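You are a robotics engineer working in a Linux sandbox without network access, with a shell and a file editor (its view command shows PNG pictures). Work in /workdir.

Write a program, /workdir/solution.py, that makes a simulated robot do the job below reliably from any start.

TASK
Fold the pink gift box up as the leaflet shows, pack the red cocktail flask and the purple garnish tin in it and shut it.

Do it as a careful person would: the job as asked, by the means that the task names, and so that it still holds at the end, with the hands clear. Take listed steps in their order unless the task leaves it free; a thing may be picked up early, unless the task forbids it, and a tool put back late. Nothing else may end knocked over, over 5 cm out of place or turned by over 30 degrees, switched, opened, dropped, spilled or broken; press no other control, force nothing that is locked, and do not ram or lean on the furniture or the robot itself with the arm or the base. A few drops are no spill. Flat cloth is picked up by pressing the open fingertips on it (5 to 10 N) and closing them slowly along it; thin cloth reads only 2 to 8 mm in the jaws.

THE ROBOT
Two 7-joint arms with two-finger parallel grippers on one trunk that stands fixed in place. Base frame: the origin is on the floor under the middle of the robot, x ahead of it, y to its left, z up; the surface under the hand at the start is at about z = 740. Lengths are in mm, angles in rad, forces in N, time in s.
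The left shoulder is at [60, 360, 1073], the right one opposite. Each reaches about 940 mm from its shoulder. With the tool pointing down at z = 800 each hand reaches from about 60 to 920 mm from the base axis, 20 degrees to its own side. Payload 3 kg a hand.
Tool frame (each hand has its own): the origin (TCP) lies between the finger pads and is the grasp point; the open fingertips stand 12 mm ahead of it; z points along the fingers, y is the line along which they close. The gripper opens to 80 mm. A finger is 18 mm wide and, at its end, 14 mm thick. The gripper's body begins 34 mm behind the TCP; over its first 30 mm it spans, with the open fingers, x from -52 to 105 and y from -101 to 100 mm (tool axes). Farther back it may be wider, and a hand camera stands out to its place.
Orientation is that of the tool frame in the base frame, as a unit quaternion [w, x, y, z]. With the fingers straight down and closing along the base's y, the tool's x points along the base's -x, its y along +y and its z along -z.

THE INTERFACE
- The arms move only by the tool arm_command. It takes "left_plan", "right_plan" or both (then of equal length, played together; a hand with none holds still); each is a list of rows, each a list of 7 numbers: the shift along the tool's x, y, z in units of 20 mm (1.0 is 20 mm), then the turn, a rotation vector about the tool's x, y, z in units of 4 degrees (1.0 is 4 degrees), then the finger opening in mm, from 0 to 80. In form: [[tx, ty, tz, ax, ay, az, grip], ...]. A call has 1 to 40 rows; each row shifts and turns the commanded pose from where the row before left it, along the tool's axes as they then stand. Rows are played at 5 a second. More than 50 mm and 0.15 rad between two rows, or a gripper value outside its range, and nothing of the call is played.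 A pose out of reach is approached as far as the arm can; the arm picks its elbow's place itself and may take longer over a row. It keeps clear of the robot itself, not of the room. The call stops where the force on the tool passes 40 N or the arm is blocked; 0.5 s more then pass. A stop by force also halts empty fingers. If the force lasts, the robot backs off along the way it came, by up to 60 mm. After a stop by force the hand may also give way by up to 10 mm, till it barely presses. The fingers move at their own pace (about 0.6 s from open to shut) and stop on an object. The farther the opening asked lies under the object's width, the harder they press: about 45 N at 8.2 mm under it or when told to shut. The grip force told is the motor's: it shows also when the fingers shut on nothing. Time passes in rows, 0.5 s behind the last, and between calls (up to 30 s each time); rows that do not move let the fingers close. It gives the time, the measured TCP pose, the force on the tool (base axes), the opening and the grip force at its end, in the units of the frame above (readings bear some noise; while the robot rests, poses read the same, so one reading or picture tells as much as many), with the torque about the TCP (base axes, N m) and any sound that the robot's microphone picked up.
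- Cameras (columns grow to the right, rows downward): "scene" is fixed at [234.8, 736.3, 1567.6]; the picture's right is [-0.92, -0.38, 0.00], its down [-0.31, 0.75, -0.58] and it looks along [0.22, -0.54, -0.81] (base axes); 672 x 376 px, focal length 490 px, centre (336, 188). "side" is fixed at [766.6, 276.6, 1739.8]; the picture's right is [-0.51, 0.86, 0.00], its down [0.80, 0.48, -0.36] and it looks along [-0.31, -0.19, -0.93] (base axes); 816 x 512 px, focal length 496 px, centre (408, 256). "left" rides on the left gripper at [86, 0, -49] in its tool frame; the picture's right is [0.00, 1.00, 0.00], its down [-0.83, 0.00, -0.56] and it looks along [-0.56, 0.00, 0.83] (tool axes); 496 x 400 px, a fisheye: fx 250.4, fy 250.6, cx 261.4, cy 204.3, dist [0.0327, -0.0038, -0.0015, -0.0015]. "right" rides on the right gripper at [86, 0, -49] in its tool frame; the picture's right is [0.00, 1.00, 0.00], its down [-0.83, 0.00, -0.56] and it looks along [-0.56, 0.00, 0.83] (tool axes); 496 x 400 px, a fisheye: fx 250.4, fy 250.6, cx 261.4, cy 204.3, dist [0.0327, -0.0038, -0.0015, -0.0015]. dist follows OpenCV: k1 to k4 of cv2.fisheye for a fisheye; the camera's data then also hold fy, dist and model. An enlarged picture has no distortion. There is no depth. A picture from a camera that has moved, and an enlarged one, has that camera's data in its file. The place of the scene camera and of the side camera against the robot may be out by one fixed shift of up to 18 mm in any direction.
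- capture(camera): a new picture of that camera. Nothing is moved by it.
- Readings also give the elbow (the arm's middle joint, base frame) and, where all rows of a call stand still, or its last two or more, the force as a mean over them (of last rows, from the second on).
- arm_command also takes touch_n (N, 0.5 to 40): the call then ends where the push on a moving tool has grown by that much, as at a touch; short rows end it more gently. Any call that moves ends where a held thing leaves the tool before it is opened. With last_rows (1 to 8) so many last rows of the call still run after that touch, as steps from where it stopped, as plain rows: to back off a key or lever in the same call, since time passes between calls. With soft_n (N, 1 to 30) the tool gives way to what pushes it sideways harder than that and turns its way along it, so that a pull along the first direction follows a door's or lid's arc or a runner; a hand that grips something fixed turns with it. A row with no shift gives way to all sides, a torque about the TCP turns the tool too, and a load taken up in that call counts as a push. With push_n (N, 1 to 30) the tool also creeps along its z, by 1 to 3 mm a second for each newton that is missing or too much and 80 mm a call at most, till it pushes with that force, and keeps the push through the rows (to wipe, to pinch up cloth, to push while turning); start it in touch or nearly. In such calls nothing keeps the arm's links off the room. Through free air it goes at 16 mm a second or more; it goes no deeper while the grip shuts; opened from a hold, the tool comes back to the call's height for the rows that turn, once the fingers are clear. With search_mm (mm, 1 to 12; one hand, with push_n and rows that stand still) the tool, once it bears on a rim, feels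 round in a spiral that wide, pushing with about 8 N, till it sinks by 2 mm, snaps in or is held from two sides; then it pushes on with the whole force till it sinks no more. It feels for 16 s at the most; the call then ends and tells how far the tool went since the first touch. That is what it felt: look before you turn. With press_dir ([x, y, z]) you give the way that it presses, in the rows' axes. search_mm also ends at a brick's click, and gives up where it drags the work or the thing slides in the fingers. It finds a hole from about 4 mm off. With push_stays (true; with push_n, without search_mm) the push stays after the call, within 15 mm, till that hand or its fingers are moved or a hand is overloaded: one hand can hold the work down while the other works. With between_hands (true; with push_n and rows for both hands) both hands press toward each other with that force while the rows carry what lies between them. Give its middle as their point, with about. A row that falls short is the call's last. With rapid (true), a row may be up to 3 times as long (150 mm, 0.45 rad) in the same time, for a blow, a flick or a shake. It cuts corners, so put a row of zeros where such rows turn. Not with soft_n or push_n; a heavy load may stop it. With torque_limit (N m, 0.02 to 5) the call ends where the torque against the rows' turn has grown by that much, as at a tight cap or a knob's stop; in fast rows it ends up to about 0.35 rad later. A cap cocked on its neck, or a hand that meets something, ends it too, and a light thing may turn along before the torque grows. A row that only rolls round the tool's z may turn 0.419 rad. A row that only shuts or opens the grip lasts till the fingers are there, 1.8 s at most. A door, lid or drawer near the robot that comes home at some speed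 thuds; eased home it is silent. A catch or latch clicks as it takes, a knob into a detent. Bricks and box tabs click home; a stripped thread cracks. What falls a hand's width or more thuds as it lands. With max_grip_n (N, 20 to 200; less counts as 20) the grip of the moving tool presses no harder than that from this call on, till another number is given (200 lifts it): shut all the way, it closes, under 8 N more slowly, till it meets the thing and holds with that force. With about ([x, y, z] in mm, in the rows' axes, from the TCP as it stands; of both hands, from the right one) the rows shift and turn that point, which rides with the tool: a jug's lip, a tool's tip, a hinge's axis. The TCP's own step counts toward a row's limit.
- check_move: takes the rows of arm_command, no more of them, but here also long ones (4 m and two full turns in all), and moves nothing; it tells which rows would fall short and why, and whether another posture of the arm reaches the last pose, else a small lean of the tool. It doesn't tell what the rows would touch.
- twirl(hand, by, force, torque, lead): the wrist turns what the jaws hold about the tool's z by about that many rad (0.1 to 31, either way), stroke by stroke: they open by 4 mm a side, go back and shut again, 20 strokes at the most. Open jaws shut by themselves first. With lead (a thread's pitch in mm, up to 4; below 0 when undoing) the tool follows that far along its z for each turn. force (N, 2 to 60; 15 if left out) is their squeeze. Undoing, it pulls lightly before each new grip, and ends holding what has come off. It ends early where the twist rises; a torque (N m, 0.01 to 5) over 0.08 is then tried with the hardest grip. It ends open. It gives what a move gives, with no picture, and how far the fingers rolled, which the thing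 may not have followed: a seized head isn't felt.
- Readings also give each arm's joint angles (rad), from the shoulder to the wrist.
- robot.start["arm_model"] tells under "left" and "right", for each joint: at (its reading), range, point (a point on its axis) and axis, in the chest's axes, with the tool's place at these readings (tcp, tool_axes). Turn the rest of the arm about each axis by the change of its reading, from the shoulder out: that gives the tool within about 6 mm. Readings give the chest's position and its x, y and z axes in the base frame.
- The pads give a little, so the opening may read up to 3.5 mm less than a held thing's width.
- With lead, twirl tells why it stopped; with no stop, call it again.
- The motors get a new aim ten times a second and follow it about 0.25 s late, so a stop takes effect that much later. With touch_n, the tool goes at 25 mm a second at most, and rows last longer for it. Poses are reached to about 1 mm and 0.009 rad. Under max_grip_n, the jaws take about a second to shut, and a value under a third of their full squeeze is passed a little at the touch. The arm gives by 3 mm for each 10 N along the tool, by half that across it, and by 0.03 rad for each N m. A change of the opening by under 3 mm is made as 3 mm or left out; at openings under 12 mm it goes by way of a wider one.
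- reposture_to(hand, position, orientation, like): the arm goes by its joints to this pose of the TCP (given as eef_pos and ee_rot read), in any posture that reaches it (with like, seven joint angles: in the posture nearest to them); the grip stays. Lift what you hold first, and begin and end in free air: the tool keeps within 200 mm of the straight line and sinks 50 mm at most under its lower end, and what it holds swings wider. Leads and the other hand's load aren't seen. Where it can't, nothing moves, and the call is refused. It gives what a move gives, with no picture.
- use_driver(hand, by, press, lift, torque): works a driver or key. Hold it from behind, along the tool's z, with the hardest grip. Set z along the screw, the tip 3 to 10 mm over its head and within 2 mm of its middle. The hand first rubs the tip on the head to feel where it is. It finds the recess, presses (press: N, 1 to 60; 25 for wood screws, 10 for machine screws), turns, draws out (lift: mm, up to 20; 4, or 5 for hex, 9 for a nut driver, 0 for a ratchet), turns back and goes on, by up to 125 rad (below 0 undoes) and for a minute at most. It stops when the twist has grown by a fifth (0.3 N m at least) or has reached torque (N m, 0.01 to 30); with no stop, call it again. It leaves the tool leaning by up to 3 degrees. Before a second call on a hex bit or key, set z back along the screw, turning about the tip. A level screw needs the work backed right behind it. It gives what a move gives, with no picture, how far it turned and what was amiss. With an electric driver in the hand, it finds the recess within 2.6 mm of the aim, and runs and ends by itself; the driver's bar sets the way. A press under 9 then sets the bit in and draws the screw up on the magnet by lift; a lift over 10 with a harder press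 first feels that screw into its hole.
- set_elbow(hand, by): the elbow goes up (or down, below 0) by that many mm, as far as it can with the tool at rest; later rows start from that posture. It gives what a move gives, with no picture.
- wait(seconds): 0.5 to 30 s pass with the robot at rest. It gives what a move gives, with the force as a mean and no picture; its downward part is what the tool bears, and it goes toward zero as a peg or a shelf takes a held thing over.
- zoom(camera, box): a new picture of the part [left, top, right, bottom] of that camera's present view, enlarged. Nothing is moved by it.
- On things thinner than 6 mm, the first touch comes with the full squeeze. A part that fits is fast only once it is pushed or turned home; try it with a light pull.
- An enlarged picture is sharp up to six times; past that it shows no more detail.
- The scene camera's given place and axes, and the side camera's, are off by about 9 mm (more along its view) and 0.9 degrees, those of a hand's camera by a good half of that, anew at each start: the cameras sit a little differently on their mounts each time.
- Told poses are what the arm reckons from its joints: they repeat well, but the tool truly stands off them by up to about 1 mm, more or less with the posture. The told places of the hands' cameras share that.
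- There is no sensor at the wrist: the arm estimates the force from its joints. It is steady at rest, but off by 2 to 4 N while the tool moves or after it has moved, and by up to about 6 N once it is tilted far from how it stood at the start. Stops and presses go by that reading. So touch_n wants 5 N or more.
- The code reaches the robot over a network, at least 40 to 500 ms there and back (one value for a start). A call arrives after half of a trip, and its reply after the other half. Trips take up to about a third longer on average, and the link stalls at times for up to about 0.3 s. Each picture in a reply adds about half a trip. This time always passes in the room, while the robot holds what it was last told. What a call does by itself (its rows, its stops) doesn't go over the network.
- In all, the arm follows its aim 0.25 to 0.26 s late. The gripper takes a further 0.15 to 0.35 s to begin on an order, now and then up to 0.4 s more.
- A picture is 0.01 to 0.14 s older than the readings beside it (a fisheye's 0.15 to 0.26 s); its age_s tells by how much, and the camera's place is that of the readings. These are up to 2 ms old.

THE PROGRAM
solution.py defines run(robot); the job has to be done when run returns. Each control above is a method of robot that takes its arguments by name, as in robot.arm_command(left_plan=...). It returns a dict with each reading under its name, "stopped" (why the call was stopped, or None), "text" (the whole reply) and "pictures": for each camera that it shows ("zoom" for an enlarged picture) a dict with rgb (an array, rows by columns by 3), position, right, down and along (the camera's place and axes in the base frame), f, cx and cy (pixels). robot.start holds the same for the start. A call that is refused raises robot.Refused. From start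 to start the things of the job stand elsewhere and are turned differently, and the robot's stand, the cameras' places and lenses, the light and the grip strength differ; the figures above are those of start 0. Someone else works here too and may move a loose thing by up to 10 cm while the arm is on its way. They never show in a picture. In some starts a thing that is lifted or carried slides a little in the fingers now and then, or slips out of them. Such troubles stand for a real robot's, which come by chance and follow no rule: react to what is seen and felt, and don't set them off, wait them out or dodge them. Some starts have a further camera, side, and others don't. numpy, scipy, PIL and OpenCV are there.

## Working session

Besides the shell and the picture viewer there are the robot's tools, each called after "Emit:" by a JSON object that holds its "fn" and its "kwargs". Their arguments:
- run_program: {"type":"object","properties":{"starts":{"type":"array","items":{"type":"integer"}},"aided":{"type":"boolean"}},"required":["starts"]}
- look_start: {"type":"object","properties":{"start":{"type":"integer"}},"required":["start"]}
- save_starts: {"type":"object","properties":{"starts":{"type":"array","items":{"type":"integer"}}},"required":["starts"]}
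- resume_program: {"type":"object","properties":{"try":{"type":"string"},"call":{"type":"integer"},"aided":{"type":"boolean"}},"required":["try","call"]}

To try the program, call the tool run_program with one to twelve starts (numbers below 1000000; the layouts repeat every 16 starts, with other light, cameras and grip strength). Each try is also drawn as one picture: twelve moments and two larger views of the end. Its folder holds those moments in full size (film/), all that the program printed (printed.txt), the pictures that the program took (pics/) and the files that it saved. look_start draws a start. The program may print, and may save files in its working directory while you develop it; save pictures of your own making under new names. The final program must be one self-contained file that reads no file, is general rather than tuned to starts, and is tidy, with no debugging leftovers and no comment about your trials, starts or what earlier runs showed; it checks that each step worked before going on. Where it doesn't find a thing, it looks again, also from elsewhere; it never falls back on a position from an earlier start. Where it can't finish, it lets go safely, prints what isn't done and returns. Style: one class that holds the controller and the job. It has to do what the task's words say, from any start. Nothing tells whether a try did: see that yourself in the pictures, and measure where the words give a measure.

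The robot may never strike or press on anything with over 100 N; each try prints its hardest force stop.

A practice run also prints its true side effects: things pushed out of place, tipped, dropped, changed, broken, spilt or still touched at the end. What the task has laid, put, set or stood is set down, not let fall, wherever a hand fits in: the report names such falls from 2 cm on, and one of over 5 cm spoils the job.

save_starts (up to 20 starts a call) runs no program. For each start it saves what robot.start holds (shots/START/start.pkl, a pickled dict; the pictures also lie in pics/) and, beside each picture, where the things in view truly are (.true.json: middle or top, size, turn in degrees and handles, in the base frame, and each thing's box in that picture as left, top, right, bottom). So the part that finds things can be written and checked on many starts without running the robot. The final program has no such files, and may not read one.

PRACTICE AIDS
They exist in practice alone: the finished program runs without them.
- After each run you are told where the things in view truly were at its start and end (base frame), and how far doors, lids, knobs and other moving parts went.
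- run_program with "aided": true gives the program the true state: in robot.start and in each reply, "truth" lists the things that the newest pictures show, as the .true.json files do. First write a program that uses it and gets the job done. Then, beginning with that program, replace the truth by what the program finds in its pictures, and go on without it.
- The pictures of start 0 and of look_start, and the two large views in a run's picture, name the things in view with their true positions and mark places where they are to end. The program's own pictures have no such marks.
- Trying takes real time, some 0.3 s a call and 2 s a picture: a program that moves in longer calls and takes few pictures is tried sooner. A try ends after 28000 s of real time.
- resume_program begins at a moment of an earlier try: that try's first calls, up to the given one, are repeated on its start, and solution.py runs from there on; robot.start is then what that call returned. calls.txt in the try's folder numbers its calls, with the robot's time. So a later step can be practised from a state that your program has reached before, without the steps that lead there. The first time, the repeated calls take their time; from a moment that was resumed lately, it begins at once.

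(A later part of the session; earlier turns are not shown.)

```bash
cd /workdir && cat src/e_job.py
```

```text
    # ------------------------------------------------------------ the flask and the tin

    @staticmethod
    def footprint(name, middle, heading):
        """Points that cover the flask or the tin as seen from above."""
        width, length = THINGS[name]
        grid = np.stack(np.meshgrid(np.linspace(-0.5, 0.5, 11) * length, np.linspace(-0.5, 0.5, 7) * width), -1)
        points = grid.reshape(-1, 2)
        if name == 'flask':
            points = np.vstack([points, [length / 2 + CAP / 2, 0], [length / 2 + CAP, 0]])
        else:
            points = points * np.minimum(1, width / 2 / (np.linalg.norm(points, axis=1, keepdims=True) + 1e-9))
        return middle + points @ rot(UP, heading)[:2, :2].T

    def room(self, name, points):
        """How far points are from the other thing."""
        others = [self.footprint(other, *found) for other, found in self.things.items() if other != name]
        return cdist(points, np.vstack(others)).min()

    @staticmethod
    def hand_meets(hand, place, axes, box):
        """Whether an open hand would meet points of the box as it comes down to this pose."""
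        x, y, z = ((box - place) @ axes).T
        inward = np.array([*(SHOULDER[hand] - place[:2]), 0]) @ axes[:, :2]
        joint = 88 * inward / np.linalg.norm(inward)
        wrist = (np.hypot(x - joint[0], y - joint[1]) < 58) & (z < -150)
        body = (np.abs(x) < 40) & (np.abs(y) < 106) & (z < -30)
        camera = (x > -58) & (x < 110) & (np.abs(y) < 45) & (z < -30)
        fingers = (np.abs(x) < 12) & (np.abs(y) < 56) & (z < TIP)
        return np.any(wrist | body | camera | fingers)

    def hand_fits(self, hand, name, place, axes, box):
        """Whether there is room for an open hand at this pose beside the box and the other thing."""
        tips = [(place + axes @ [0, sign * 45, TIP])[:2] for sign in (1, -1)]
        return not self.hand_meets(hand, place, axes, box) and self.room(name, tips) > 10

    def grips(self, hand, name, middle, heading, box, lean=0, height=HIGH_GRIP):
        """The poses in which a hand fits round a thing that lies there, the handiest first."""
        away = (middle - SHOULDER[hand]) / np.linalg.norm(middle - SHOULDER[hand])
        headings = (heading, heading + 180) if name == 'flask' else range(0, 360, 15)
        liked, slant = away if lean else unit(200), unit(lean)[1]
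        for camera in sorted(headings, key=lambda h: -unit(h) @ liked):
            axes = rot(UP, camera) @ rot((0, 1, 0), -lean) @ upright(0)
            place = [*(middle + 6 * slant * unit(camera)), TABLE + height + PAD_HALF * slant] - axes[:, 2] * TIP
            if (not lean or unit(camera) @ away > 0.5) and self.hand_fits(hand, name, place, axes, box):
                yield place, axes

    def in_box(self, name):
        """Points that cover a thing, along the box's axes."""
        return (self.footprint(name, *self.things[name]) - self.at(0, 0, 0)[:2]) @ self.axes[:2, :2]

    def inside(self, name):
        """Whether a thing lies within the walls of the box."""
        return bool(np.all(np.abs(self.in_box(name)) < 80))

    def at_station(self, folds):
        """The outline of the box as it will stand where it is folded."""
        return self.outline({**self.state, **dict(zip(POSE, [*self.station, 90])), **folds})

    def in_path(self, points, shift=0.0):
        """Whether the box would run into these points as it slides to its station, or by this much beyond it."""
        goal = [*(self.station + [0, shift]), 180 - 90 * self.facing]
        poses = np.linspace([self.state[key] for key in POSE], goal, 10)[1:]
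        swept = np.vstack([self.outline({**self.state, **dict(zip(POSE, pose))}) for pose in poses])
        return cdist(points, swept[swept[:, 2] < TABLE + 45, :2]).min() <= 6

    def leeway(self, name, middle, heading):
        """How far a thing that lies there is from the card at its station; 0 where the box is to slide."""
        points, card = self.footprint(name, middle, heading), self.at_station({})
        hull = cv2.convexHull(card[card[:, 2] < TABLE + 45, :2].astype(np.float32))
        beside = -max(cv2.pointPolygonTest(hull, point, True) for point in points.tolist())
        return 0 if beside > 0 and self.in_path(points) else beside

    def handy(self, name, middle, heading):
        """Whether the right hand will be able to take a thing from there while the lid stands open."""
        return (np.linalg.norm(middle - SHOULDER['right']) < REACH
                and any(self.grips('right', name, middle, heading, self.at_station(OPEN_BOX) + [10, -10, 0])))

    def grasp(self, hand, name, leans=(0,), height=HIGH_GRIP, like=None):
        """A pose in which a hand reaches a thing with its fingertips at this height, or None; like keeps its turn."""
        for lean in leans:
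            poses = (pose for pose in self.grips(hand, name, *self.things[name], self.outline(self.state), lean, height)
                     if like is None or Rotation.from_matrix(pose[1].T @ like).magnitude() < 0.6)
            for place, axes in islice(poses, 4):
                beyond = place + [*(place[:2] - SHOULDER[hand]) / 200, 0]
                if self.feasible((hand, next(self.routes(hand, (beyond, axes), 76)))):
                    return place, axes
        return None

    def pick(self, hand, name, leans=(0,), height=HIGH_GRIP):
        """Take a thing up off the table, looking again on the way down; gives the pose it was taken in."""
        for _ in range(4):
            pose = self.grasp(hand, name, leans, height)
            if pose is None:
                raise RuntimeError(f'the {name} is out of reach')
            self.travel(hand, (pose[0] + UP * 100, pose[1]), 76)
            if self.find(name, hand) > 12:
                continue
            place, axes = self.grasp(hand, name, leans, height, like=pose[1]) or pose
            self.move(hand, [(place + UP * 100, axes), (place + UP * 30, axes)], step=25, rest=2)
            if self.find(name, hand) > 8 or self.aim[hand][0][2] > place[2] + 50:
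                continue
            self.move(hand, [(place, axes)], step=5, touch_n=12)
            if abs(self.grip(hand, 40) - THINGS[name][0]) > 5:
                self.let_go(hand, 76)
                raise RuntimeError(f'the fingers missed the {name}')
            self.move(hand, [(place + UP * 15, axes)], step=8)
            return place, axes
        raise RuntimeError(f'the {name} does not stay in one place')

    def haul(self, hand, name, goal, corners=()):
        """Carry the held thing to a pose as low as the box allows: straight, or by the last of these corners."""
        def free(place, axes):
            under = (np.linalg.norm(box[:, :2] - place[:2], axis=1) < SWEEP[name]) & (box[:, 2] > place[2] - 22)
            return not under.any() and not self.hand_meets(hand, place, axes, box)

        def way_by(stops):
            stops = [[*stop[:2], TABLE + TIP] for stop in (start, *stops, goal[0])]
            line = np.vstack([np.linspace(a, b, 8, endpoint=False) for a, b in zip(stops, stops[1:])] + stops[-1:])
            level = [(place, rot(UP, turn * ramp(k, 0, 8)) @ axes) for k, place in enumerate(line)]
            needed = [next((h for h in CARRY_HEIGHTS if free(place + UP * h, turned)), CARRY_HEIGHTS[-1])
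                      for place, turned in level]
            heights = np.maximum.accumulate(needed + [0])[1:]       # it rises a step before it has to
            return [(place + UP * height, turned) for (place, turned), height in zip(level, heights)]
        box = self.outline(self.state) + UP * 12
        start, axes = self.aim[hand]
        turn = self.heading(hand, goal[1]) - self.heading(hand, axes)
        ways = [way_by(corners[first:]) for first in range(len(corners), -1, -1)]
        for way in sorted(ways, key=lambda way: way[-1][0][2]):
            if self.feasible((hand, way + [goal])):
                return self.move(hand, way + [goal], rest=2)
        return self.travel(hand, goal, self.opening[hand])

    def put(self, hand, pose, opening):
        """Lower the held thing until it stands, and let it go."""
        place, axes = pose
        self.move(hand, [(np.array([*place[:2], self.aim[hand][0][2]]), axes)])
        try:
            self.move(hand, [(place + UP * 4, axes)], step=5, touch_n=10)
        except RuntimeError:
            if self.aim[hand][0][2] > place[2] + 12:
                raise
        else:
            self.move(hand, [(place - UP * 0.5, axes)], step=1.5, rest=1)
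        self.grip(hand, opening)
        self.rise(hand, 70)

    def lay_down(self, hand, name, place, axes):
        """Carry the held thing to a pose on the table and leave it there."""
        self.haul(hand, name, (place + UP * 15, axes))
        self.put(hand, (place, axes), 76)

    def bring(self, hand, name, source, deliver):
        """Deliver the held thing; if that fails with the thing still in hand, put it back."""
        try:
            deliver()
        except RuntimeError:
            if self.opening[hand] < THINGS[name][0] and self.width(hand) > 44:
                self.lay_down(hand, name, *source)
            raise

    def moved(self, name, pose, spot, turn):
        """Where a hand that takes a thing in this pose ends, once it has turned it and brought it to a spot."""
        middle = self.things[name][0]
        place, axes = self.swung(pose, np.array([*middle, 0]), UP, turn)
        return place + [*(spot - middle), 0], axes

    def clear_spots(self, name, bare, turn, spare=0):
        """The spots on the bare table where a thing, turned by so much, lies clear of the box; the nearest first."""
        middle, heading = self.things[name]
        own, corner = self.footprint(name, middle, heading), np.array([self.edge, self.table_end])
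        spots = [np.array([x, y]) for x in np.arange(corner[0], 900, 10) for y in np.arange(corner[1], 200, 10)]
        for spot in sorted(spots, key=lambda spot: np.linalg.norm(spot - middle)):
            points = self.footprint(name, spot, heading + turn)
            if np.linalg.norm(spot - SHOULDER['right']) > REACH - 2 * spare or np.any(points < corner + 12 + spare):
                continue
            rows, columns = ((points - np.array(AREA)[:, 0]) / CELL).round().astype(int).T
            if (np.all((bare[rows, columns] > 0) | (cdist(points, own).min(1) < 35))
                    and self.leeway(name, spot, heading + turn) > LEEWAY + 3 + spare):
                yield spot

    def refuges(self, name, bare):
        """The footprints of the places to which a thing could go, if it still has to be moved."""
        if name in self.packed or name not in self.awkward():
            return []
        places = ((spot, self.things[name][1] + turn)
                  for turn in TURNS[name] for spot in self.clear_spots(name, bare, turn))
        return [self.footprint(name, *place) for place in places if self.handy(name, *place)]

    def free_spots(self, hand, name, pose):
        """Places where a hand can leave a thing out of the way, and its turn.

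        The best come first: those from which it can be packed and that leave a place for the other thing.
        """
        def suits(spot):
            points = self.footprint(name, spot, heading + turn)
            return (np.linalg.norm(spot - SHOULDER[hand]) < reach and self.room(name, points) > 20 + spare
                    and self.hand_fits(hand, name, *self.moved(name, pose, spot, turn), box)
                    and (not handy or self.handy(name, spot, heading + turn))
                    and (not kept or any(cdist(points, refuge).min() > 32 for refuge in kept)))
        middle, heading = self.things[name]
        wood = np.max([self.plan_view(view, 'wood') for view in next(self.overviews())], 0)
        bare = cv2.erode((wood > 0.5).astype(np.uint8), np.ones((5, 5), np.uint8))
        box, reach = self.outline(self.state), max(REACH, np.linalg.norm(middle - SHOULDER[hand]))
        demands = [(True, [])] if self.leeway(name, middle, heading) > LEEWAY else [(True, []), (False, [])]
        if refuges := self.refuges(OTHER[name], bare):
            demands.insert(0, (True, refuges))
        for (handy, kept), spare, turn in product(demands, (16, 8, 0), TURNS[name]):
            yield from ((spot, turn) for spot in islice(filter(suits, self.clear_spots(name, bare, turn, spare)), 1))

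    def set_aside(self, name):
        """Move a thing over the table to a better place; tells whether there was one."""
        self.park()
        hand, pose = next(((hand, pose) for hand in HANDS[::-1] if (pose := self.grasp(hand, name, LEANS, LOW_GRIP))),
                          (None, None))
        if pose is None:
            if name == 'flask':     # the tin may leave no room for the fingers
                self.set_aside('tin')
            raise RuntimeError(f'the {name} is out of reach')
        for spot, turn in self.free_spots(hand, name, pose):
            if self.feasible((hand, next(self.routes(hand, self.moved(name, pose, spot, turn), 76)))):
                source = self.pick(hand, name, LEANS, LOW_GRIP)
                goal = self.moved(name, source, spot, turn)
                self.bring(hand, name, source, lambda: self.lay_down(hand, name, *goal))
                self.rise(hand, 30)
                self.find(name, hand)
                self.park('left')
                return True
        return False

    def make_way(self, name):
        """Slide the box along the table's edge until a hand can get at a thing that lies close to it."""
        def frees(shift):
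            box = self.at_station({}) + [0, shift, 0]
            return any(CRAMPED < np.linalg.norm(middle - SHOULDER[hand]) < REACH + 3.5 * lean
                       and any(self.grips(hand, name, middle, heading, box, lean, LOW_GRIP))
                       for hand, lean in product(HANDS, LEANS))
        middle, heading = self.things[name]
        loose = np.vstack([self.footprint(other, *self.things[other]) for other in THINGS if other not in self.packed])
        shifts = [shift for shift in SHIFTS if frees(shift) and not self.in_path(loose, shift)] or SHIFTS
        self.square_up(shifts[max(0, self.tries - 1) % len(shifts)])

    def seek(self, name):
        """Find a thing again; one that is not to be seen may have rolled under the lid, and is fetched from there."""
        try:
            self.find(name)
        except RuntimeError:
            self.square_up(max(SHIFTS))
            self.find(name)
            if not self.inside(name):
                self.set_aside(name)

    def slot(self, name, sign):
        """Where a thing goes in the box, and the hand's azimuth; sign tells which end the cap is at."""
        if name == 'flask':
            return (20, -sign * CAP / 2), 90
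        flask, grid = self.packed['flask'], product(range(-40, 41, 10), repeat=2)
        for spot, azimuth in product(sorted(grid, key=lambda p: np.hypot(p[0] + 40, p[1])), (15, 90)):
            across = unit(azimuth + 90) * (59 + PAD_THICK) / 2
            tips = np.array([spot + across, spot - across])
            if np.abs(tips).max() < 62 and cdist(tips, flask).min() > 12 and cdist([spot], flask).min() > 29:
                return spot, azimuth
        raise RuntimeError('there is no room for the tin in the box')

    def pack(self, name):
        """Lay a thing in the open box."""
        self.release()
        if self.tries:
            self.seek(name)
        if self.inside(name):
            return
        if not self.grasp('right', name):
            self.make_way(name)
            self.set_aside(name)
        self.square_up()
        self.look('left')
        source = self.pick('right', name)
        spot, azimuth = self.slot(name, np.sign(unit(self.things[name][1]) @ source[1][:2, 0]))

        def deliver():
            round_lid = [self.at(u, -82 - SWEEP[name], 0) for u in (-330, -130)]
            self.haul('right', name, self.tool((*spot, 85), azimuth), round_lid)
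            if self.observe('left') > 25:
                raise RuntimeError('the box has been moved')
            self.put('right', self.tool((*spot, 11.5), azimuth), 59)
        self.bring('right', name, source, deliver)
        self.move('right', [(*self.tool((*spot, 130), azimuth), 80)], rest=2)
        self.find(name)

    # ------------------------------------------------------------ the job

    def calibration_views(self):
        """Pictures of the flat blank by both hands, from several heights and sides."""
        over = {}
        for hand, u in zip(HANDS, sorted((60 * self.facing, -230 * self.facing), reverse=True)):
            out = self.at(u, 0, 0)[:2] - [30, 0] - SHOULDER[hand]
            over[hand] = np.array([*(SHOULDER[hand] + out * min(1, 730 / np.linalg.norm(out))), TABLE])
        for heading, height in ((180, 230), (255, 150), (180, 100), (105, 150)):
            self.play({hand: [(over[hand] + UP * height, upright(heading), 80.0)] for hand in HANDS}, rest=2)
            yield from (self.capture(hand) for hand in HANDS)

    def survey(self):
        """Find the blank and the table, and learn from the blank how the cameras sit on the hands."""
        self.state.update(dict.fromkeys(MOUNT, 0.0))
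        loose = {'x': 20.0, 'y': 20.0, 'yaw': 5.0, **MOUNT}
        for wide in self.overviews():
            rough = self.search_table(wide, self.state)
            if self.refine(wide, rough, loose, (20, 14, 9, 5, 3))[3] > 0.7:
                break
        else:
            raise RuntimeError('the blank is not to be seen')
        self.state = rough
        views = list(self.calibration_views())
        state = self.refine(views, rough, loose, (20, 14, 9, 5, 3, 3))[0]
        if any(self.refine([view], state, {'x': 0.1}, (3,))[3] < 0.75 for view in views):
            raise RuntimeError('the pictures of the blank do not agree')
        self.state = state
        self.edge, self.table_end = self.find_table(wide + views[:4])
        self.things = {name: found for name in THINGS if (found := self.find_thing(wide + views[:4], name))}

    def choose_station(self):
        """Choose where to fold the box: by the table's edge, in reach and, if it can be, clear of the things."""
        x = self.edge + 91
        farthest = min(np.sqrt(REACH ** 2 - (x + 45) ** 2) - 285, np.sqrt(REACH ** 2 - (x - 50) ** 2) - 390)
        roomy = 0.3 * x + 15        # farther left, the left forearm would be in the right hand's way
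        places = [np.array([x, min(y, farthest)]) for y in roomy + np.arange(0, 31, 10)]
        for self.station in places + places[:1]:
            if not self.awkward():
                break

    def hindering(self):
        """The things that are in the way, the worst first."""
        leeway = {name: self.leeway(name, *self.things[name]) for name in THINGS}
        return sorted((name for name in THINGS if leeway[name] < LEEWAY), key=leeway.get)

    def awkward(self):
        """The things that are in the way, and then those that could not be packed from where they lie."""
        return list(dict.fromkeys(self.hindering() + [n for n in THINGS if not self.handy(n, *self.things[n])]))

    def make_room(self):
        """Look where the things lie now, and move those that lie awkwardly."""
        self.release()
        self.park()
        for name in THINGS:
            self.find(name)
        for name in self.awkward():
            if not self.set_aside(name) and name in self.hindering():
                self.set_aside(OTHER[name])     # it may lie on the only free place
                break
        if self.hindering():
            raise RuntimeError(f'the {self.hindering()[0]} is still in the way')

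    def stand_clear(self):
        """Take both hands off the work, the holding one last."""
        for hand in sorted(HANDS, key=lambda name: name == self.holder):
            try:
                if hand == self.holder:
                    self.release()
                elif self.aim[hand][0][2] < TABLE + 120 or self.opening[hand] == 0:
                    self.let_go(hand, back=20)
            except RuntimeError as trouble:
                print(f'The {hand} hand does not come free: {trouble}')
        self.park()

    def step(self, what, action, done=None, panels=(), tries=4):
        """Do something until the pictures show that it is done; after trouble, start from a fresh look."""
        for self.tries in range(tries):
            try:
                if done is None or not done():
                    action()
                if done is None or done():
                    return
                print(f'{what}: not done yet')
            except RuntimeError as trouble:
                print(f'{what}: {trouble}')
                self.stand_clear()
                if self.station is not None:
                    self.find_box(self.side(1), *panels)
        raise RuntimeError(f'could not {what}')

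    def fold_step(self, what, action, least, *panels):
        """A step that is done once these panels stand at that angle or more."""
        self.step(what, action, lambda: all(self.state[name] >= least for name in panels), panels)

    def prepare(self):
        self.step('survey the table', self.survey)
        for name in set(THINGS) - set(self.things):
            self.find(name)
        self.choose_station()
        if self.awkward():
            self.step('make room', self.make_room, tries=7)

    def fold_sides(self):
        self.fold_step('raise the near side', self.raise_near_side, 32, self.side(1))
        self.fold_step('raise the far side', self.raise_far_side, 32, self.side(-1))
        self.fold_step('set the sides upright', self.set_sides, 66, self.side(1), self.side(-1))
        self.step('turn the blank round', self.turn_round, lambda: self.facing > 0)

    def fold_ears(self):
        for su, kind in ((1, 'front ear'), (-1, 'back ear')):
            for sv in (-1, 1):
                name = part(kind, sv)
                self.fold_step(f'fold in a {kind}', lambda: self.fold_ear(name, su, sv), 66, name)

    def fold_front(self):
        self.fold_step('raise the front wall', self.raise_front, 30, 'front')
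        self.step('lock the front wall', self.roll_front, lambda: self.clicks and self.state['front'] > 80, STRIP)

    def fold_back(self):
        self.step('make room', self.make_room, tries=7)
        self.step('raise the back wall', self.raise_back, lambda: self.state['back'] >= 30, COVER)
        for sv in (1, -1, 1):
            name = part('wing', sv)
            self.step('fold in a wing', lambda: self.crease_wing(sv), lambda: self.state[name] >= 85, (*COVER, name))
        self.step('fold in the flap', self.crease_flap, lambda: self.state['flap'] >= 35, COVER)
        self.step('set the box on its base', lambda: self.rock(False), lambda: not self.state['tipped'], COVER)
        self.step('raise the back wall again', self.raise_back, lambda: self.state['back'] >= 30, COVER)
        self.step('press the front wall home', self.seat_front)

    def pack_things(self):
        for name in THINGS:
            self.step(f'pack the {name}', lambda: self.pack(name), lambda: self.inside(name), tries=7)
            self.packed[name] = self.in_box(name)

    def shut_box(self):
        self.step('shut the lid', self.shut_lid, lambda: self.lid_slope() < 5 and abs(self.state['back'] - 90) < 9,
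                  COVER)

    def run(self):
        """Go through the stages; whatever happens, end with the hands clear."""
        stages = [('finding the things', self.prepare), ('the sides', self.fold_sides),
                  ('the ears', self.fold_ears), ('the front wall', self.fold_front),
                  ('the back wall and the lid', self.fold_back), ('packing', self.pack_things),
                  ('shutting the box', self.shut_box)]
        try:
            while stages:
                stages[0][1]()
                stages.pop(0)
            print('The box is folded, packed and shut.')
        except (RuntimeError, ValueError, IndexError, cv2.error) as trouble:
            print(f'Stopped: {trouble}. Not done: {", ".join(what for what, _ in stages)}.')
        try:
            self.stand_clear()
        except RuntimeError as trouble:
            print(f'The hands stay where they are: {trouble}')


def run(robot):
    GiftBoxJob(robot).run()
```

```bash
cd /workdir && cat src/c_move.py && cat dev/fallen.py
```

```text
    # ------------------------------------------------------------ arms

    def call(self, control, **arguments):
        """Use one of the robot's controls and keep its readings."""
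        try:
            reply = getattr(self.robot, control)(**arguments)
        except self.robot.Refused as refusal:
            raise RuntimeError(f'the robot refused: {refusal}') from refusal
        if 'left_eef_pos' in reply:
            self.reading = reply
            self.clicks += sum(line.count('click') for line in reply['text'].splitlines() if line.startswith('heard'))
        return reply

    def pose(self, hand):
        """Measured place and turn of a tool."""
        w, x, y, z = self.reading[hand + '_ee_rot']
        return np.array(self.reading[hand + '_eef_pos'], float), Rotation.from_quat([x, y, z, w]).as_matrix()

    def force(self, hand):
        return np.array(self.reading.get(hand + '_mean force', self.reading[hand + '_ft_force']))

    def width(self, hand):
        return self.reading[hand + '_gripper_width']

    def tip_height(self, hand):
        """How far the lowest edge of a hand's fingertips is above the table."""
        place, axes = self.pose(hand)
        reach = np.abs(axes[2, :2]) @ [PAD_HALF, (self.width(hand) + PAD_THICK) / 2]
        return place[2] + TIP * axes[2, 2] - reach - TABLE

    def rows(self, hand, way, step, turn, gradual=False):
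        """Rows that take a hand along a way of (place, turn) or (place, turn, opening).

        The fingers move at the start of each leg or, if gradual, in steps along it.
        """
        (place, axes), opening, rows = self.aim[hand], self.opening[hand], []
        for goal, goal_axes, *change in way:
            before, opening = opening, change[0] if change else opening
            spin = Rotation.from_matrix(axes.T @ goal_axes).as_rotvec()
            count = max(1, int(np.ceil(max(np.linalg.norm(goal - place) / step, np.linalg.norm(spin) / turn))))
            for left in range(count)[::-1]:
                lag = gradual * 4 * int((before - opening) * left / count / 4)
                rows.append([*(axes.T @ (goal - place) / count / 20), *(np.degrees(spin) / count / 4), opening + lag])
                axes = axes @ Rotation.from_rotvec(spin / count).as_matrix()
            place, axes = goal, goal_axes
        return [[float(value) for value in row] for row in rows], opening

    def play(self, ways, step=40.0, turn=0.14, rest=0, gradual=False, **options):
        """Move hands along their ways together, then rest for some rows; raises if they are stopped."""
        plans = {}
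        for hand, way in ways.items():
            plans[hand], self.opening[hand] = self.rows(hand, way, step, turn, gradual)
            self.aim[hand] = way[-1][:2] if way else self.aim[hand]
        length = max(map(len, plans.values())) + rest
        for hand, plan in plans.items():
            plan += [[0.0] * 6 + [float(self.opening[hand])]] * (length - len(plan))
        for first in range(0, length, 40):
            try:
                reply = self.call('arm_command', **options,
                                  **{hand + '_plan': plan[first:first + 40] for hand, plan in plans.items()})
                if reply['stopped']:    # both hands start anew from where they are
                    self.aim = {hand: self.pose(hand) for hand in HANDS}
                if reply['stopped'] or 'out of reach' in reply['text']:
                    raise RuntimeError(reply['stopped'] or 'a pose is out of reach')
            except RuntimeError:
                self.aim.update({hand: self.pose(hand) for hand in ways})
                raise

    def move(self, hand, way, **options):
        self.play({hand: way}, **options)

    def grip(self, hand, opening):
        """Open or shut the fingers; gives how far apart they end."""
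        self.opening[hand] = opening
        self.move(hand, [], rest=2)
        return self.width(hand)

    def dwell(self, seconds):
        self.call('wait', seconds=seconds)

    def feasible(self, *legs):
        """Whether the arms can follow these (hand, way) legs, one hand after the other."""
        for step, turn in ((50, 0.15), (100, 0.3), (250, 0.7), (1000, 1.5)):
            parts = [self.rows(hand, way, step, turn)[0] for hand, way in legs]
            if sum(map(len, parts)) <= 40:
                break
        plans = {hand + '_plan': [row if other == hand else [0.0] * 6 + [float(self.opening[hand])]
                                  for (other, _), rows in zip(legs, parts) for row in rows]
                 for hand, _ in legs}
        return not any('short' in key for key in self.call('check_move', **plans))

    @staticmethod
    def heading(hand, axes):
        """Where a hand's camera points round the vertical, counted within the range of its wrist."""
        low = -55 if hand == 'left' else 55
        return (np.degrees(np.arctan2(axes[1, 0] + axes[0, 1], axes[0, 0] - axes[1, 1])) - low) % 360 + low

    def routes(self, hand, goal, opening, lowest=130.0):
        """Ways to a pose over the top of the box: straight, then by the hand's own side."""
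        top = max(TABLE + lowest, self.outline(self.state)[:, 2].max() + 60)
        own = self.axes[:, 0] * (1 if hand == 'left' else -1)

        def raised(pose, extra=0.0):
            return np.array([*pose[0][:2], max(pose[0][2], top + extra)]), pose[1]

        def aside(pose):
            return pose[0] + own * max(0, 200 - own @ (pose[0] - self.at(0, 0, 0))), pose[1]

        def across(start, end):
            first, last = self.heading(hand, start[1]), self.heading(hand, end[1])
            halfway = [((start[0] + end[0]) / 2, upright((first + last) / 2))] if abs(first - last) > 100 else []
            return [(*pose, opening) for pose in halfway + [end]]
        for extra in (0, 80):
            start, end = raised(self.aim[hand], extra), raised(goal, extra)
            yield [start, *across(start, end), goal]
            yield [start, aside(start), *across(aside(start), aside(end)), end, goal]

    def straighten(self, hand):
        """Bring an elbow, which wanders as the arm moves, to where it keeps the arm clear of the other one."""
        for _ in range(7):
            joints, place = np.array(self.reading[hand + '_joint angles']), self.pose(hand)[0]
            twist = joints[2] - self.elbows[hand]
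            free = place[2] > TABLE + 90 and np.linalg.norm(place - self.pose(OTHER[hand])[0]) > 200
            if abs(twist) < 0.15 or not free:
                return
            like = joints + np.clip(twist, -0.5, 0.5) * np.array([np.cos(joints[1]), 0, -1, 0, 0, 0, 0])
            if np.linalg.norm(place - PARK[hand]) < 20 and abs(twist) > 0.6:
                like = self.home.get(hand, like)
            with suppress(RuntimeError):
                self.call('reposture_to', hand=hand, position=place.tolist(),
                          orientation=list(self.reading[hand + '_ee_rot']), like=like.tolist())
            self.aim[hand] = self.pose(hand)

    @contextmanager
    def elbow_at(self, hand, angle):
        """Keep an elbow farther in or out than usual for a while."""
        self.elbows[hand] = angle
        try:
            yield
        finally:
            self.elbows[hand] = ELBOW_OUT[hand]
        self.straighten(hand)

    @contextmanager
    def elbow_low(self, hand):
        """Keep an elbow out and down for a while, which turns the wrist's motor away from the other arm."""
        with self.elbow_at(hand, 0.8):
            self.straighten(hand)
            self.call('set_elbow', hand=hand, by=LOW_ELBOW - self.reading[hand + '_elbow'][2])
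            self.aim[hand], self.elbows[hand] = self.pose(hand), self.reading[hand + '_joint angles'][2]
            yield

    def travel(self, hand, goal, opening=80.0, **options):
        """Go to a pose in free air by the first route that is open; a twisted arm goes by its place of rest."""
        twisted = abs(self.reading[hand + '_joint angles'][2]) > max(1.1, self.elbows[hand] + 0.5)
        if twisted and self.width(hand) < self.opening[hand] + 5 and goal[0] is not PARK[hand]:
            with suppress(RuntimeError):
                self.park(hand)
        self.straighten(hand)
        for way in self.routes(hand, goal, opening, **options):
            if self.feasible((hand, way)):
                self.move(hand, way, rest=2)
                self.aim[hand] = self.pose(hand)
                return
        raise RuntimeError(f'the {hand} hand finds no way')

    def rise(self, hand, height):
        """Take the load off a hand and lift it straight up."""
        place, axes = self.pose(hand)[0], self.aim[hand][1]
        self.move(hand, [(place, axes), (place + UP * height, axes)])

    def let_go(self, hand, opening=36.0, back=35.0, up=60.0):
        """Open the fingers, draw them back along themselves and lift the hand away."""
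        self.move(hand, [(self.pose(hand)[0], self.aim[hand][1])])
        self.grip(hand, max(opening, self.opening[hand]))
        place, axes = self.aim[hand]
        place = place - axes[:, 2] * back
        outward = self.axes[:, 0] * -(axes[:, 2] @ self.axes[:, 0])     # the way it leans, from the other hand
        self.move(hand, [(place, axes), (place + (UP + 2 * outward) * up, axes)])

    def release(self):
        """The holding hand lets the card go."""
        hand, self.holder = self.holder, None
        if hand and self.pinching:
            self.let_go(hand)
            if self.state['inner'] < 80:    # only the locked front keeps the wall from springing back
                self.state[self.side(1)] = min(self.state[self.side(1)], 76.0)
        elif hand:
            self.rise(hand, 90)

    def park(self, *hands):
        """Take hands up to their places of rest."""
        for hand in hands or sorted(HANDS, key=lambda name: -self.aim[name][0][2]):
            if np.linalg.norm(self.aim[hand][0] - PARK[hand]) > 20:
                self.travel(hand, (PARK[hand], DOWN))
                self.home.setdefault(hand, np.array(self.reading[hand + '_joint angles']))

    # ------------------------------------------------------------ poses at the box

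    @property
    def facing(self):
        """1 while the front of the box points to the robot's left, else -1."""
        return 1 if unit(self.state['yaw'])[1] >= 0 else -1

    @property
    def axes(self):
        """The box's axes, turned so that u points to the robot's left and v toward it."""
        return rot(UP, self.state['yaw'] + 90 * (1 - self.facing))

    def at(self, u, v, z):
        return np.array([self.state['x'], self.state['y'], TABLE]) + self.axes @ np.array([u, v, z], float)

    def side(self, sv):
        """Name of the near (1) or the far (-1) side wall."""
        return part('side', sv * self.facing)

    def tool(self, point, azimuth, lean_u=0.0, lean_v=0.0, spot=(0, 0, TIP)):
        """The pose that puts a spot of the tool on a point of the box.

        The camera points along the azimuth (0 is +u); the wrist leans toward +u and +v.
        """
        axes = self.axes @ rot((1, 0, 0), -lean_v) @ rot((0, 1, 0), lean_u) @ upright(azimuth)
        return self.at(*point) - axes @ np.array(spot, float), axes

    def on_tips(self, point, azimuth, lean):
        """The pose whose lowest edge of the fingertips is at a point."""
        slope = self.tool(point, azimuth, lean)[1][2, 0]
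        return self.tool(point, azimuth, lean, spot=(-PAD_HALF * np.sign(round(slope, 2)), 0, TIP))

    def along_u(self, u, z, lean, offset, v=0.0):
        """The pose with the fingers closing along u and this offset from between their tips at (u, z)."""
        sign = np.sign(self.tool((0, 0, 0), 90, lean)[1][:, 1] @ self.axes[:, 0])
        return self.tool((u, v, z), 90, lean, spot=(0, sign * offset, TIP))

    def astride(self, u, azimuth, angle, radius, lean=0.0):
        """The pose astride the near side wall when that stands at an angle."""
        v, z = np.array([SIDE_V, CREASE_Z]) + radius * unit(angle)
        pose = self.tool((u, v, z), azimuth, lean, 90 - angle, (0, 0, 0))
        return self.pitched(pose, -END_U, -self.state['back'] * self.state['tipped'])

    @staticmethod
    def swung(pose, centre, axis, degrees):
        """A pose turned about an axis through a centre."""
        turn = rot(axis, degrees)
        return centre + turn @ (pose[0] - centre), turn @ pose[1]

    def pitched(self, pose, u, degrees):
        """A pose turned about a line across the box, on the table; the lid end goes up."""
        return self.swung(pose, self.at(u, 0, 0), self.axes[:, 1], degrees)

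    # ------------------------------------------------------------ looking

    def capture(self, hand):
        return self.make_view(hand, self.call('capture', camera=hand)['pictures'][hand])

    def fit(self, views, state, panels=()):
        """Fit the box's pose and folds to views; gives the state, or None if they do not bear it out."""
        spread = {'x': 8.0, 'y': 8.0, 'yaw': 3.0}
        spread.update({name: 2.0 for name in PANELS if state[name] > 10})
        spread.update({name: 3.0 for name, cue in (('lid', 'back'), ('pitch', 'pitch')) if state[cue] > 10})
        for last in (False, True):
            fitted = self.scan(views, self.refine(views, state, spread, (14, 9, 5))[0], panels)
            fitted, _, count, share = self.refine(views, fitted, {**spread, **dict.fromkeys(panels, 5.0)}, (5, 3, 3))
            if count >= 25 and share >= np.interp(count, (25, 40), (0.8, 0.66)):
                return fitted
            if not last:
                state = self.slide(views, state)
        return None

    def observe(self, hand, *panels):
        """Measure the box, above all these panels, from where a hand is; gives how far it had moved."""
        state = self.fit([self.capture(hand)], self.state, panels)
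        if state is None:
            raise RuntimeError('the box does not look as it should')
        moved = np.hypot(state['x'] - self.state['x'], state['y'] - self.state['y'])
        moved += 2 * abs(state['yaw'] - self.state['yaw'])
        self.state = state
        return moved

    def viewpoint(self, hand, end=False):
        """The pose at a hand's own end of the box from which it sees the work."""
        if hand == 'left':
            return self.tool((210, 20, 140), 0)
        if end:
            return self.tool((-390, 40, 140), 135)
        if self.state['back'] < 8:
            return self.tool((-200, 20, 140), 180)
        rocking = self.state['tipped'] or self.state['flap'] < 35       # this takes the left hand far over
        return self.tool((-300 if rocking else -200, 70, 260), 90)

    def look(self, hand, *panels, end=False):
        """Take a hand to its viewpoint, the other one out of its way, and measure the box."""
        viewpoint, other = self.viewpoint(hand, end), OTHER[hand]
        if other != self.holder and np.linalg.norm(viewpoint[0] - self.aim[other][0]) < 150:
            self.travel(other, self.viewpoint(other))
        if np.linalg.norm(viewpoint[0] - self.aim[hand][0]) > 15:
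            self.travel(hand, viewpoint)
        self.observe(hand, *panels)

    def approach(self, hand, goal, opening):
        """Travel to a pose over the box and make sure that the box is still there."""
        self.travel(hand, goal, opening)
        if self.observe(hand) > 25:
            raise RuntimeError('the box has been moved')

    def overviews(self):
        """Pairs of pictures of the table from above, each from other places."""
        self.park()
        for shift in ((0, 0, 0), (120, -120, 40), (60, 120, 40), (-70, 0, 80), (220, -60, 50)):
            self.play({hand: [(LOOKOUT[hand] + shift, DOWN)] for hand in HANDS}, rest=2)
            yield [self.capture(hand) for hand in HANDS]

    def find_box(self, *panels):
        """Find the box again from above, wherever it is and whether or not it lies on its lid."""
        guesses = [self.state]
        if 'back' in panels and 20 < self.state['back'] < 70:
            guesses.append({**self.state, 'tipped': not self.state['tipped']})
        for views in self.overviews():
            fits = [self.fit(views, guess, panels) or self.fit(views, self.search_table(views, guess), panels)
                    for guess in guesses]
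            if any(fits):
                self.state = max(filter(None, fits), key=lambda state: self.agreement(views, state))
                return
        raise RuntimeError('the box is not to be seen')

    def find(self, name, hand='right'):
        """Find the flask or the tin, first from where a hand is."""
        found = self.find_thing([self.capture(hand)], name)
        if not found:
            found = next(filter(None, (self.find_thing(views, name) for views in self.overviews())), None)
        if not found:
            raise RuntimeError(f'the {name} is not to be seen')
        moved = np.linalg.norm(found[0] - self.things[name][0]) if name in self.things else np.inf
        self.things[name] = found
        return moved

# fallen.py NAME LAYOUT : from where on the table can a fallen thing be packed (kinematic mock)
import sys,copy,io,contextlib; sys.path.insert(0,'/workdir/dev')
from mock3 import *
name,no=sys.argv[1],sys.argv[2]; hd=float(sys.argv[3]) if len(sys.argv)>3 else 0
sq=J.square_up
def _sq(s,*a):
    if a: s.sh=a[0]
    sq(s,*a)
J.square_up=_sq; r=R(no); j=J(r); j.no=int(no); J.leaflet=lambda s,w:None
with contextlib.redirect_stdout(io.StringIO()):
    j.survey(); j.choose_station(); j.park()
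j.state.update({**G['OPEN_BOX'],'back':35.,'x':j.station[0],'y':j.station[1],'yaw':90.}); r.log=[]
print(name,'station',j.station,'edge',j.edge,j.table_end)
Y=range(-120,421,60); print('     ',''.join(f'{y:5d}' for y in Y))
for x in range(int(j.edge)+40,int(j.edge)+401,60):
    row=''
    for y in Y:
        k=copy.deepcopy(j); p=np.array([x,y],float)
        k.things={'flask':(k.at(20,9,0)[:2],0.),'tin':(p,0.)} if name=='tin' else {'flask':(p,hd),'tin':(np.array([j.edge+60,j.table_end+40.]),0.)}
        if name=='tin': k.packed={'flask':k.in_box('flask')}
        O=k.outline(k.state); hull=G['cv2'].convexHull(O[O[:,2]<765,:2].astype(np.float32)); F=k.footprint(name,p,hd)
        if y<j.table_end+20: row+='     '; continue
        if max(G['cv2'].pointPolygonTest(hull,q,True) for q in F.tolist())>0 or k.room(name,F)<3: row+='    #'; continue
        out=io.StringIO(); pk=k.pack
        def once():
            if k.tries==0: raise RuntimeError('slip')
            pk(name)
        with contextlib.redirect_stdout(out):
            try: k.step('p',once,lambda:k.inside(name),tries=4); ok=True
            except RuntimeError: ok=False
        t=out.getvalue(); c=(f'{k.sh}' if 'put ' in t else '.') if ok else ('R' if 'out of reach' in t else 'X')
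        if c=='X': print('   ',x,y,t.strip().splitlines()[-1][:100],file=sys.stderr)
        row+=f'{c:>5}'
    print(f'{x:5d}',row,flush=True)
```

```bash
cd /workdir && grep -n "LOWEST_LID\|SHIFTS\|LEANS\|OPEN_BOX" src/*.py && awk '/def raise_back/,/def crease_wing/' src/d_hold.py && awk '/def bring_lid_over/,0' src/d_hold.py | head -120
```

```text
src/a_head.py:41:LOWEST_LID = 155.0                  # a hand under a lid that is open any wider would meet the table
src/a_head.py:53:LEANS = (0, 15, 25, 35, 45)         # a hand that leans reaches farther
src/a_head.py:54:SHIFTS = (0, 110, -110, 190, -190)  # where the box may wait, beside its station, for a thing to be fetched
src/a_head.py:152:OPEN_BOX = {**dict.fromkeys(PANELS, 90.0), 'back': 40.0, 'lid': 0.0, 'flap': 50.0}    # as it stands to be packed
src/d_hold.py:487:        if rest > LOWEST_LID - 2:
src/d_hold.py:490:               for slope in np.linspace(min(rest + 5, LOWEST_LID), 68, int((rest - 60) / 6) + 2)]
src/e_job.py:78:                and any(self.grips('right', name, middle, heading, self.at_station(OPEN_BOX) + [10, -10, 0])))
src/e_job.py:215:        hand, pose = next(((hand, pose) for hand in HANDS[::-1] if (pose := self.grasp(hand, name, LEANS, LOW_GRIP))),
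src/e_job.py:223:                source = self.pick(hand, name, LEANS, LOW_GRIP)
src/e_job.py:238:                       for hand, lean in product(HANDS, LEANS))
src/e_job.py:241:        shifts = [shift for shift in SHIFTS if frees(shift) and not self.in_path(loose, shift)] or SHIFTS
src/e_job.py:249:            self.square_up(max(SHIFTS))
    def raise_back(self):
        """Tip the box forward, set the fingertips behind the back wall and stand it up as the box comes down.

        A push on the lid would bend the lid's own crease instead. The wall lags
        behind the fingers until its crease gives, so meanwhile the hand slants
        further to keep its palm off the lid.
        """
        def held(pitch):
            return self.pitched((place + UP * 4 * ramp(pitch, 0, 6), axes), END_U, pitch)

        def behind(angle, radius, slant=37):
            u, z = [-END_U, CREASE_Z] + radius * unit(180 - angle) + CARD_HALF * unit(270 - angle)
            return self.tool((u, -20, z), 180, angle - 90 - slant, spot=(-PAD_HALF, 0, TIP))
        self.release()
        self.rock(False)
        self.square_up()
        self.clamp('left', (0, 0, 5))
        place, axes = self.aim['left']
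        angles = np.linspace(self.state['back'] - 3, 93, 36)
        pitches = np.interp(angles, (48, 92), (PITCH, 0))
        slants = np.interp(angles, (0, 50, 68, 93), (37, 63, 63, 38))
        right = [self.pitched(behind(angle, 46, slant), END_U, pitch)
                 for angle, slant, pitch in zip(angles, slants, pitches)]
        tipping = [held(pitch) for pitch in np.linspace(0, pitches[0], 16)]
        clear = [self.tool((-345, -20, 170), 180, lean) for lean in (-25, -75)]
        self.travel('right', clear[0])
        self.move('right', clear[1:])
        try:
            self.move('left', tipping, rest=1)
            seen = self.fit([self.capture('right')], {**self.state, 'pitch': pitches[0]})
            if seen is None or abs(seen['pitch'] - pitches[0]) > 6:
                raise RuntimeError('the box has slipped in the fingers')
            self.move('right', right[:1], step=15, rest=1, touch_n=12)
            self.play({'left': [held(pitch) for pitch in pitches], 'right': right}, rest=1)
        except RuntimeError:    # out from under the lid first; then the box is set down, if it is still held
            self.move('right', clear[::-1], step=15)
            reached = cdist([self.aim['left'][0]], [pose[0] for pose in tipping]).argmin()
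            if self.width('left') > 1.2:
                with suppress(RuntimeError):
                    self.move('left', tipping[reached::-1], touch_n=10)
            raise
        self.dwell(25)
        way = [behind(*pose) for pose in ((78, 85), (65, 120), (55, 155), (45, 200))]
        self.move('right', way + clear[::-1], step=15)
        self.state['back'] = 42.0
        self.release()
        self.look('right', 'back')

    def hold_lid(self, v, opening):
        """The left hand holds the lid flat on the table; the right one is ready at its end."""
        self.release()
        if not self.state['tipped'] and self.state['back'] < BALANCE + 5:
            self.raise_back()
        self.square_up()
        self.rock(True)
        self.look('right', end=True)
        self.press('left', (-195, v), 180, 35, opening)
        self.state['lid'] = 0.0
        self.observe('right')

    def crease_wing(self, sv):
    def bring_lid_over(self):
        """Push the lid up from behind and over the box, while the left hand holds the box."""
        def behind(slope, opening):
            bent = (rest - slope) * (0.08 if lid < 15 else 0.45)    # a crease that was bent before gives more
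            hinge = np.array([-END_U, CREASE_Z]) + WALL * unit(max(90, slope + lid + bent))
            lean = -np.clip(slope - flap - 42, 25, 68)              # so that the flap stays clear of the palm
            if slope > 98:
                point = hinge + (LID + CARD_HALF) * unit(slope) - 12 * unit(79 - lean)
            else:
                point = hinge + 138 * unit(slope) + CARD_HALF * unit(90 + slope)
            return *self.along_u(*point, lean, opening / 2 + PAD_THICK), opening
        self.square_up()
        self.clamp('left')
        self.observe('right', *COVER)
        lid, flap, rest = self.state['lid'], self.state['flap'], self.lid_slope()
        if rest > LOWEST_LID - 2:
            raise RuntimeError('the lid hangs too low for the hand to get under it')
        way = [behind(slope, 80 * (1 - ramp(slope, 84, 98)))
               for slope in np.linspace(min(rest + 5, LOWEST_LID), 68, int((rest - 60) / 6) + 2)]
        place, axes, opening = way[0]
        self.travel('right', (place - axes[:, 2] * 70, axes), opening, lowest=280)
        self.move('right', way, step=12, rest=1)
        self.state.update(back=90.0, lid=22.0)
        self.holder = None
        place, axes = self.pose('left')[0], self.aim['left'][1]
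        self.move('left', [(place, axes)])
        self.grip('left', 30)
        self.move('left', [(place - axes[:, 2] * 35, axes), (*self.tool((220, 20, 130), 0, 25), 80)])

    def lower_lid(self):
        """Bring the lid down, wings inside, until its flap is just above the front wall."""
        if self.lid_slope() > 62:
            self.bring_lid_over()
        else:
            self.travel('left', self.tool((220, 20, 130), 0, 25))
            self.travel('right', self.on_lid(max(self.lid_slope() + 10, 30), -97))
        slopes = [a for a in (55, 50, 45, 38, 30, 24) if a < max(self.lid_slope() + 10, 30)]
        self.move('right', [self.on_lid(a, -97) for a in slopes], step=8, rest=1)
        self.move('right', [self.on_lid(20, rear, 27.5) for rear in (-92, -82.9)], step=4, rest=1)
        self.state.update(back=90.0, lid=69.0)

    def tuck_flap(self):
        """Lower the lid further while one finger steers its flap in behind the front wall."""
        def tip_at(u, z):
            return self.tool((u, 0, z), 0, 25, spot=(-PAD_HALF, 0, TIP))

        def on_flap(angle, radius, gap=0.0):
            crease = np.array([-END_U, WALL + CREASE_Z]) + LID * unit(20)
            return tip_at(*(crease + radius * unit(20 - angle) + (CARD_HALF + gap) * unit(110 - angle)))
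        self.observe('left', 'lid')
        if not 60 < self.state['lid'] < 80:
            raise RuntimeError('the lid has not come down')
        self.aim['left'] = self.pose('left')
        self.move('left', [(*on_flap(25, 34, 22), 0), on_flap(40, 34, 4)], step=15)
        self.move('left', [on_flap(*pose) for pose in ((60, 36), (75, 35), (95, 34), (113, 33))], step=5, rest=1)
        unloaded = self.force('right')[2]
        for slope, u, z in ((16, 61, 72), (12, 64, 68), (9, 69, 66)):
            self.play({'right': [self.on_lid(slope, -82.9, slope + 7.5)], 'left': [tip_at(u, z)]},
                      step=4, turn=0.03, rest=1)
        self.move('left', [self.tool((100, 0, 80), 0, 25), self.tool((160, 0, 120), 0, 25)], step=12)
        return self.force('right')[2] - unloaded < 12

    def shut_lid(self):
        """Shut the lid and hold it down until the card has settled."""
        ajar = self.lid_slope() < 14
        if ajar:
            self.travel('right', self.on_lid(20, -88, 27.5))
        else:
            self.lower_lid()
        if ajar or self.tuck_flap():
            self.move('right', [self.on_lid(a, -82.9, a + 7.5) for a in (9, 5, 2, 0.5)], step=3, turn=0.02, rest=1)
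            self.dwell(8)
        place, axes = self.aim['right']
        self.move('right', [(place + self.axes @ shift, axes) for shift in ((-5, 0, 10), (-20, 0, 100))], step=8)
        self.state.update(back=89.0, lid=91.0, flap=88.0)
        self.look('right', 'back', 'lid')
```

```bash
cd /workdir && cat dev/ed.py; grep -l "raise the back wall again" runs/*/printed.txt | head; cat runs/087_start176/printed.txt
```

```text
# from ed import sub, between : exact edits in src/
def sub(f,a,b):
    p=f'/workdir/src/{f}.py'; s=open(p).read(); assert s.count(a)==1,(f,a[:60],s.count(a)); open(p,'w').write(s.replace(a,b))
def between(f,a,z,b):
    p=f'/workdir/src/{f}.py'; s=open(p).read(); i=s.index(a); j=s.index(z,i+1) if z else len(s); open(p,'w').write(s[:i]+b+s[j:])
raise the far side: the right hand finds no way
pack the tin: stopped in row 13 (right hand): the held thing left the tool; the commanded pose is now the measured one
shut the lid: the box does not look as it should
shut the lid: the lid hangs too low for the hand to get under it
shut the lid: the lid hangs too low for the hand to get under it
shut the lid: the lid hangs too low for the hand to get under it
Stopped: could not shut the lid. Not done: shutting the box.
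```

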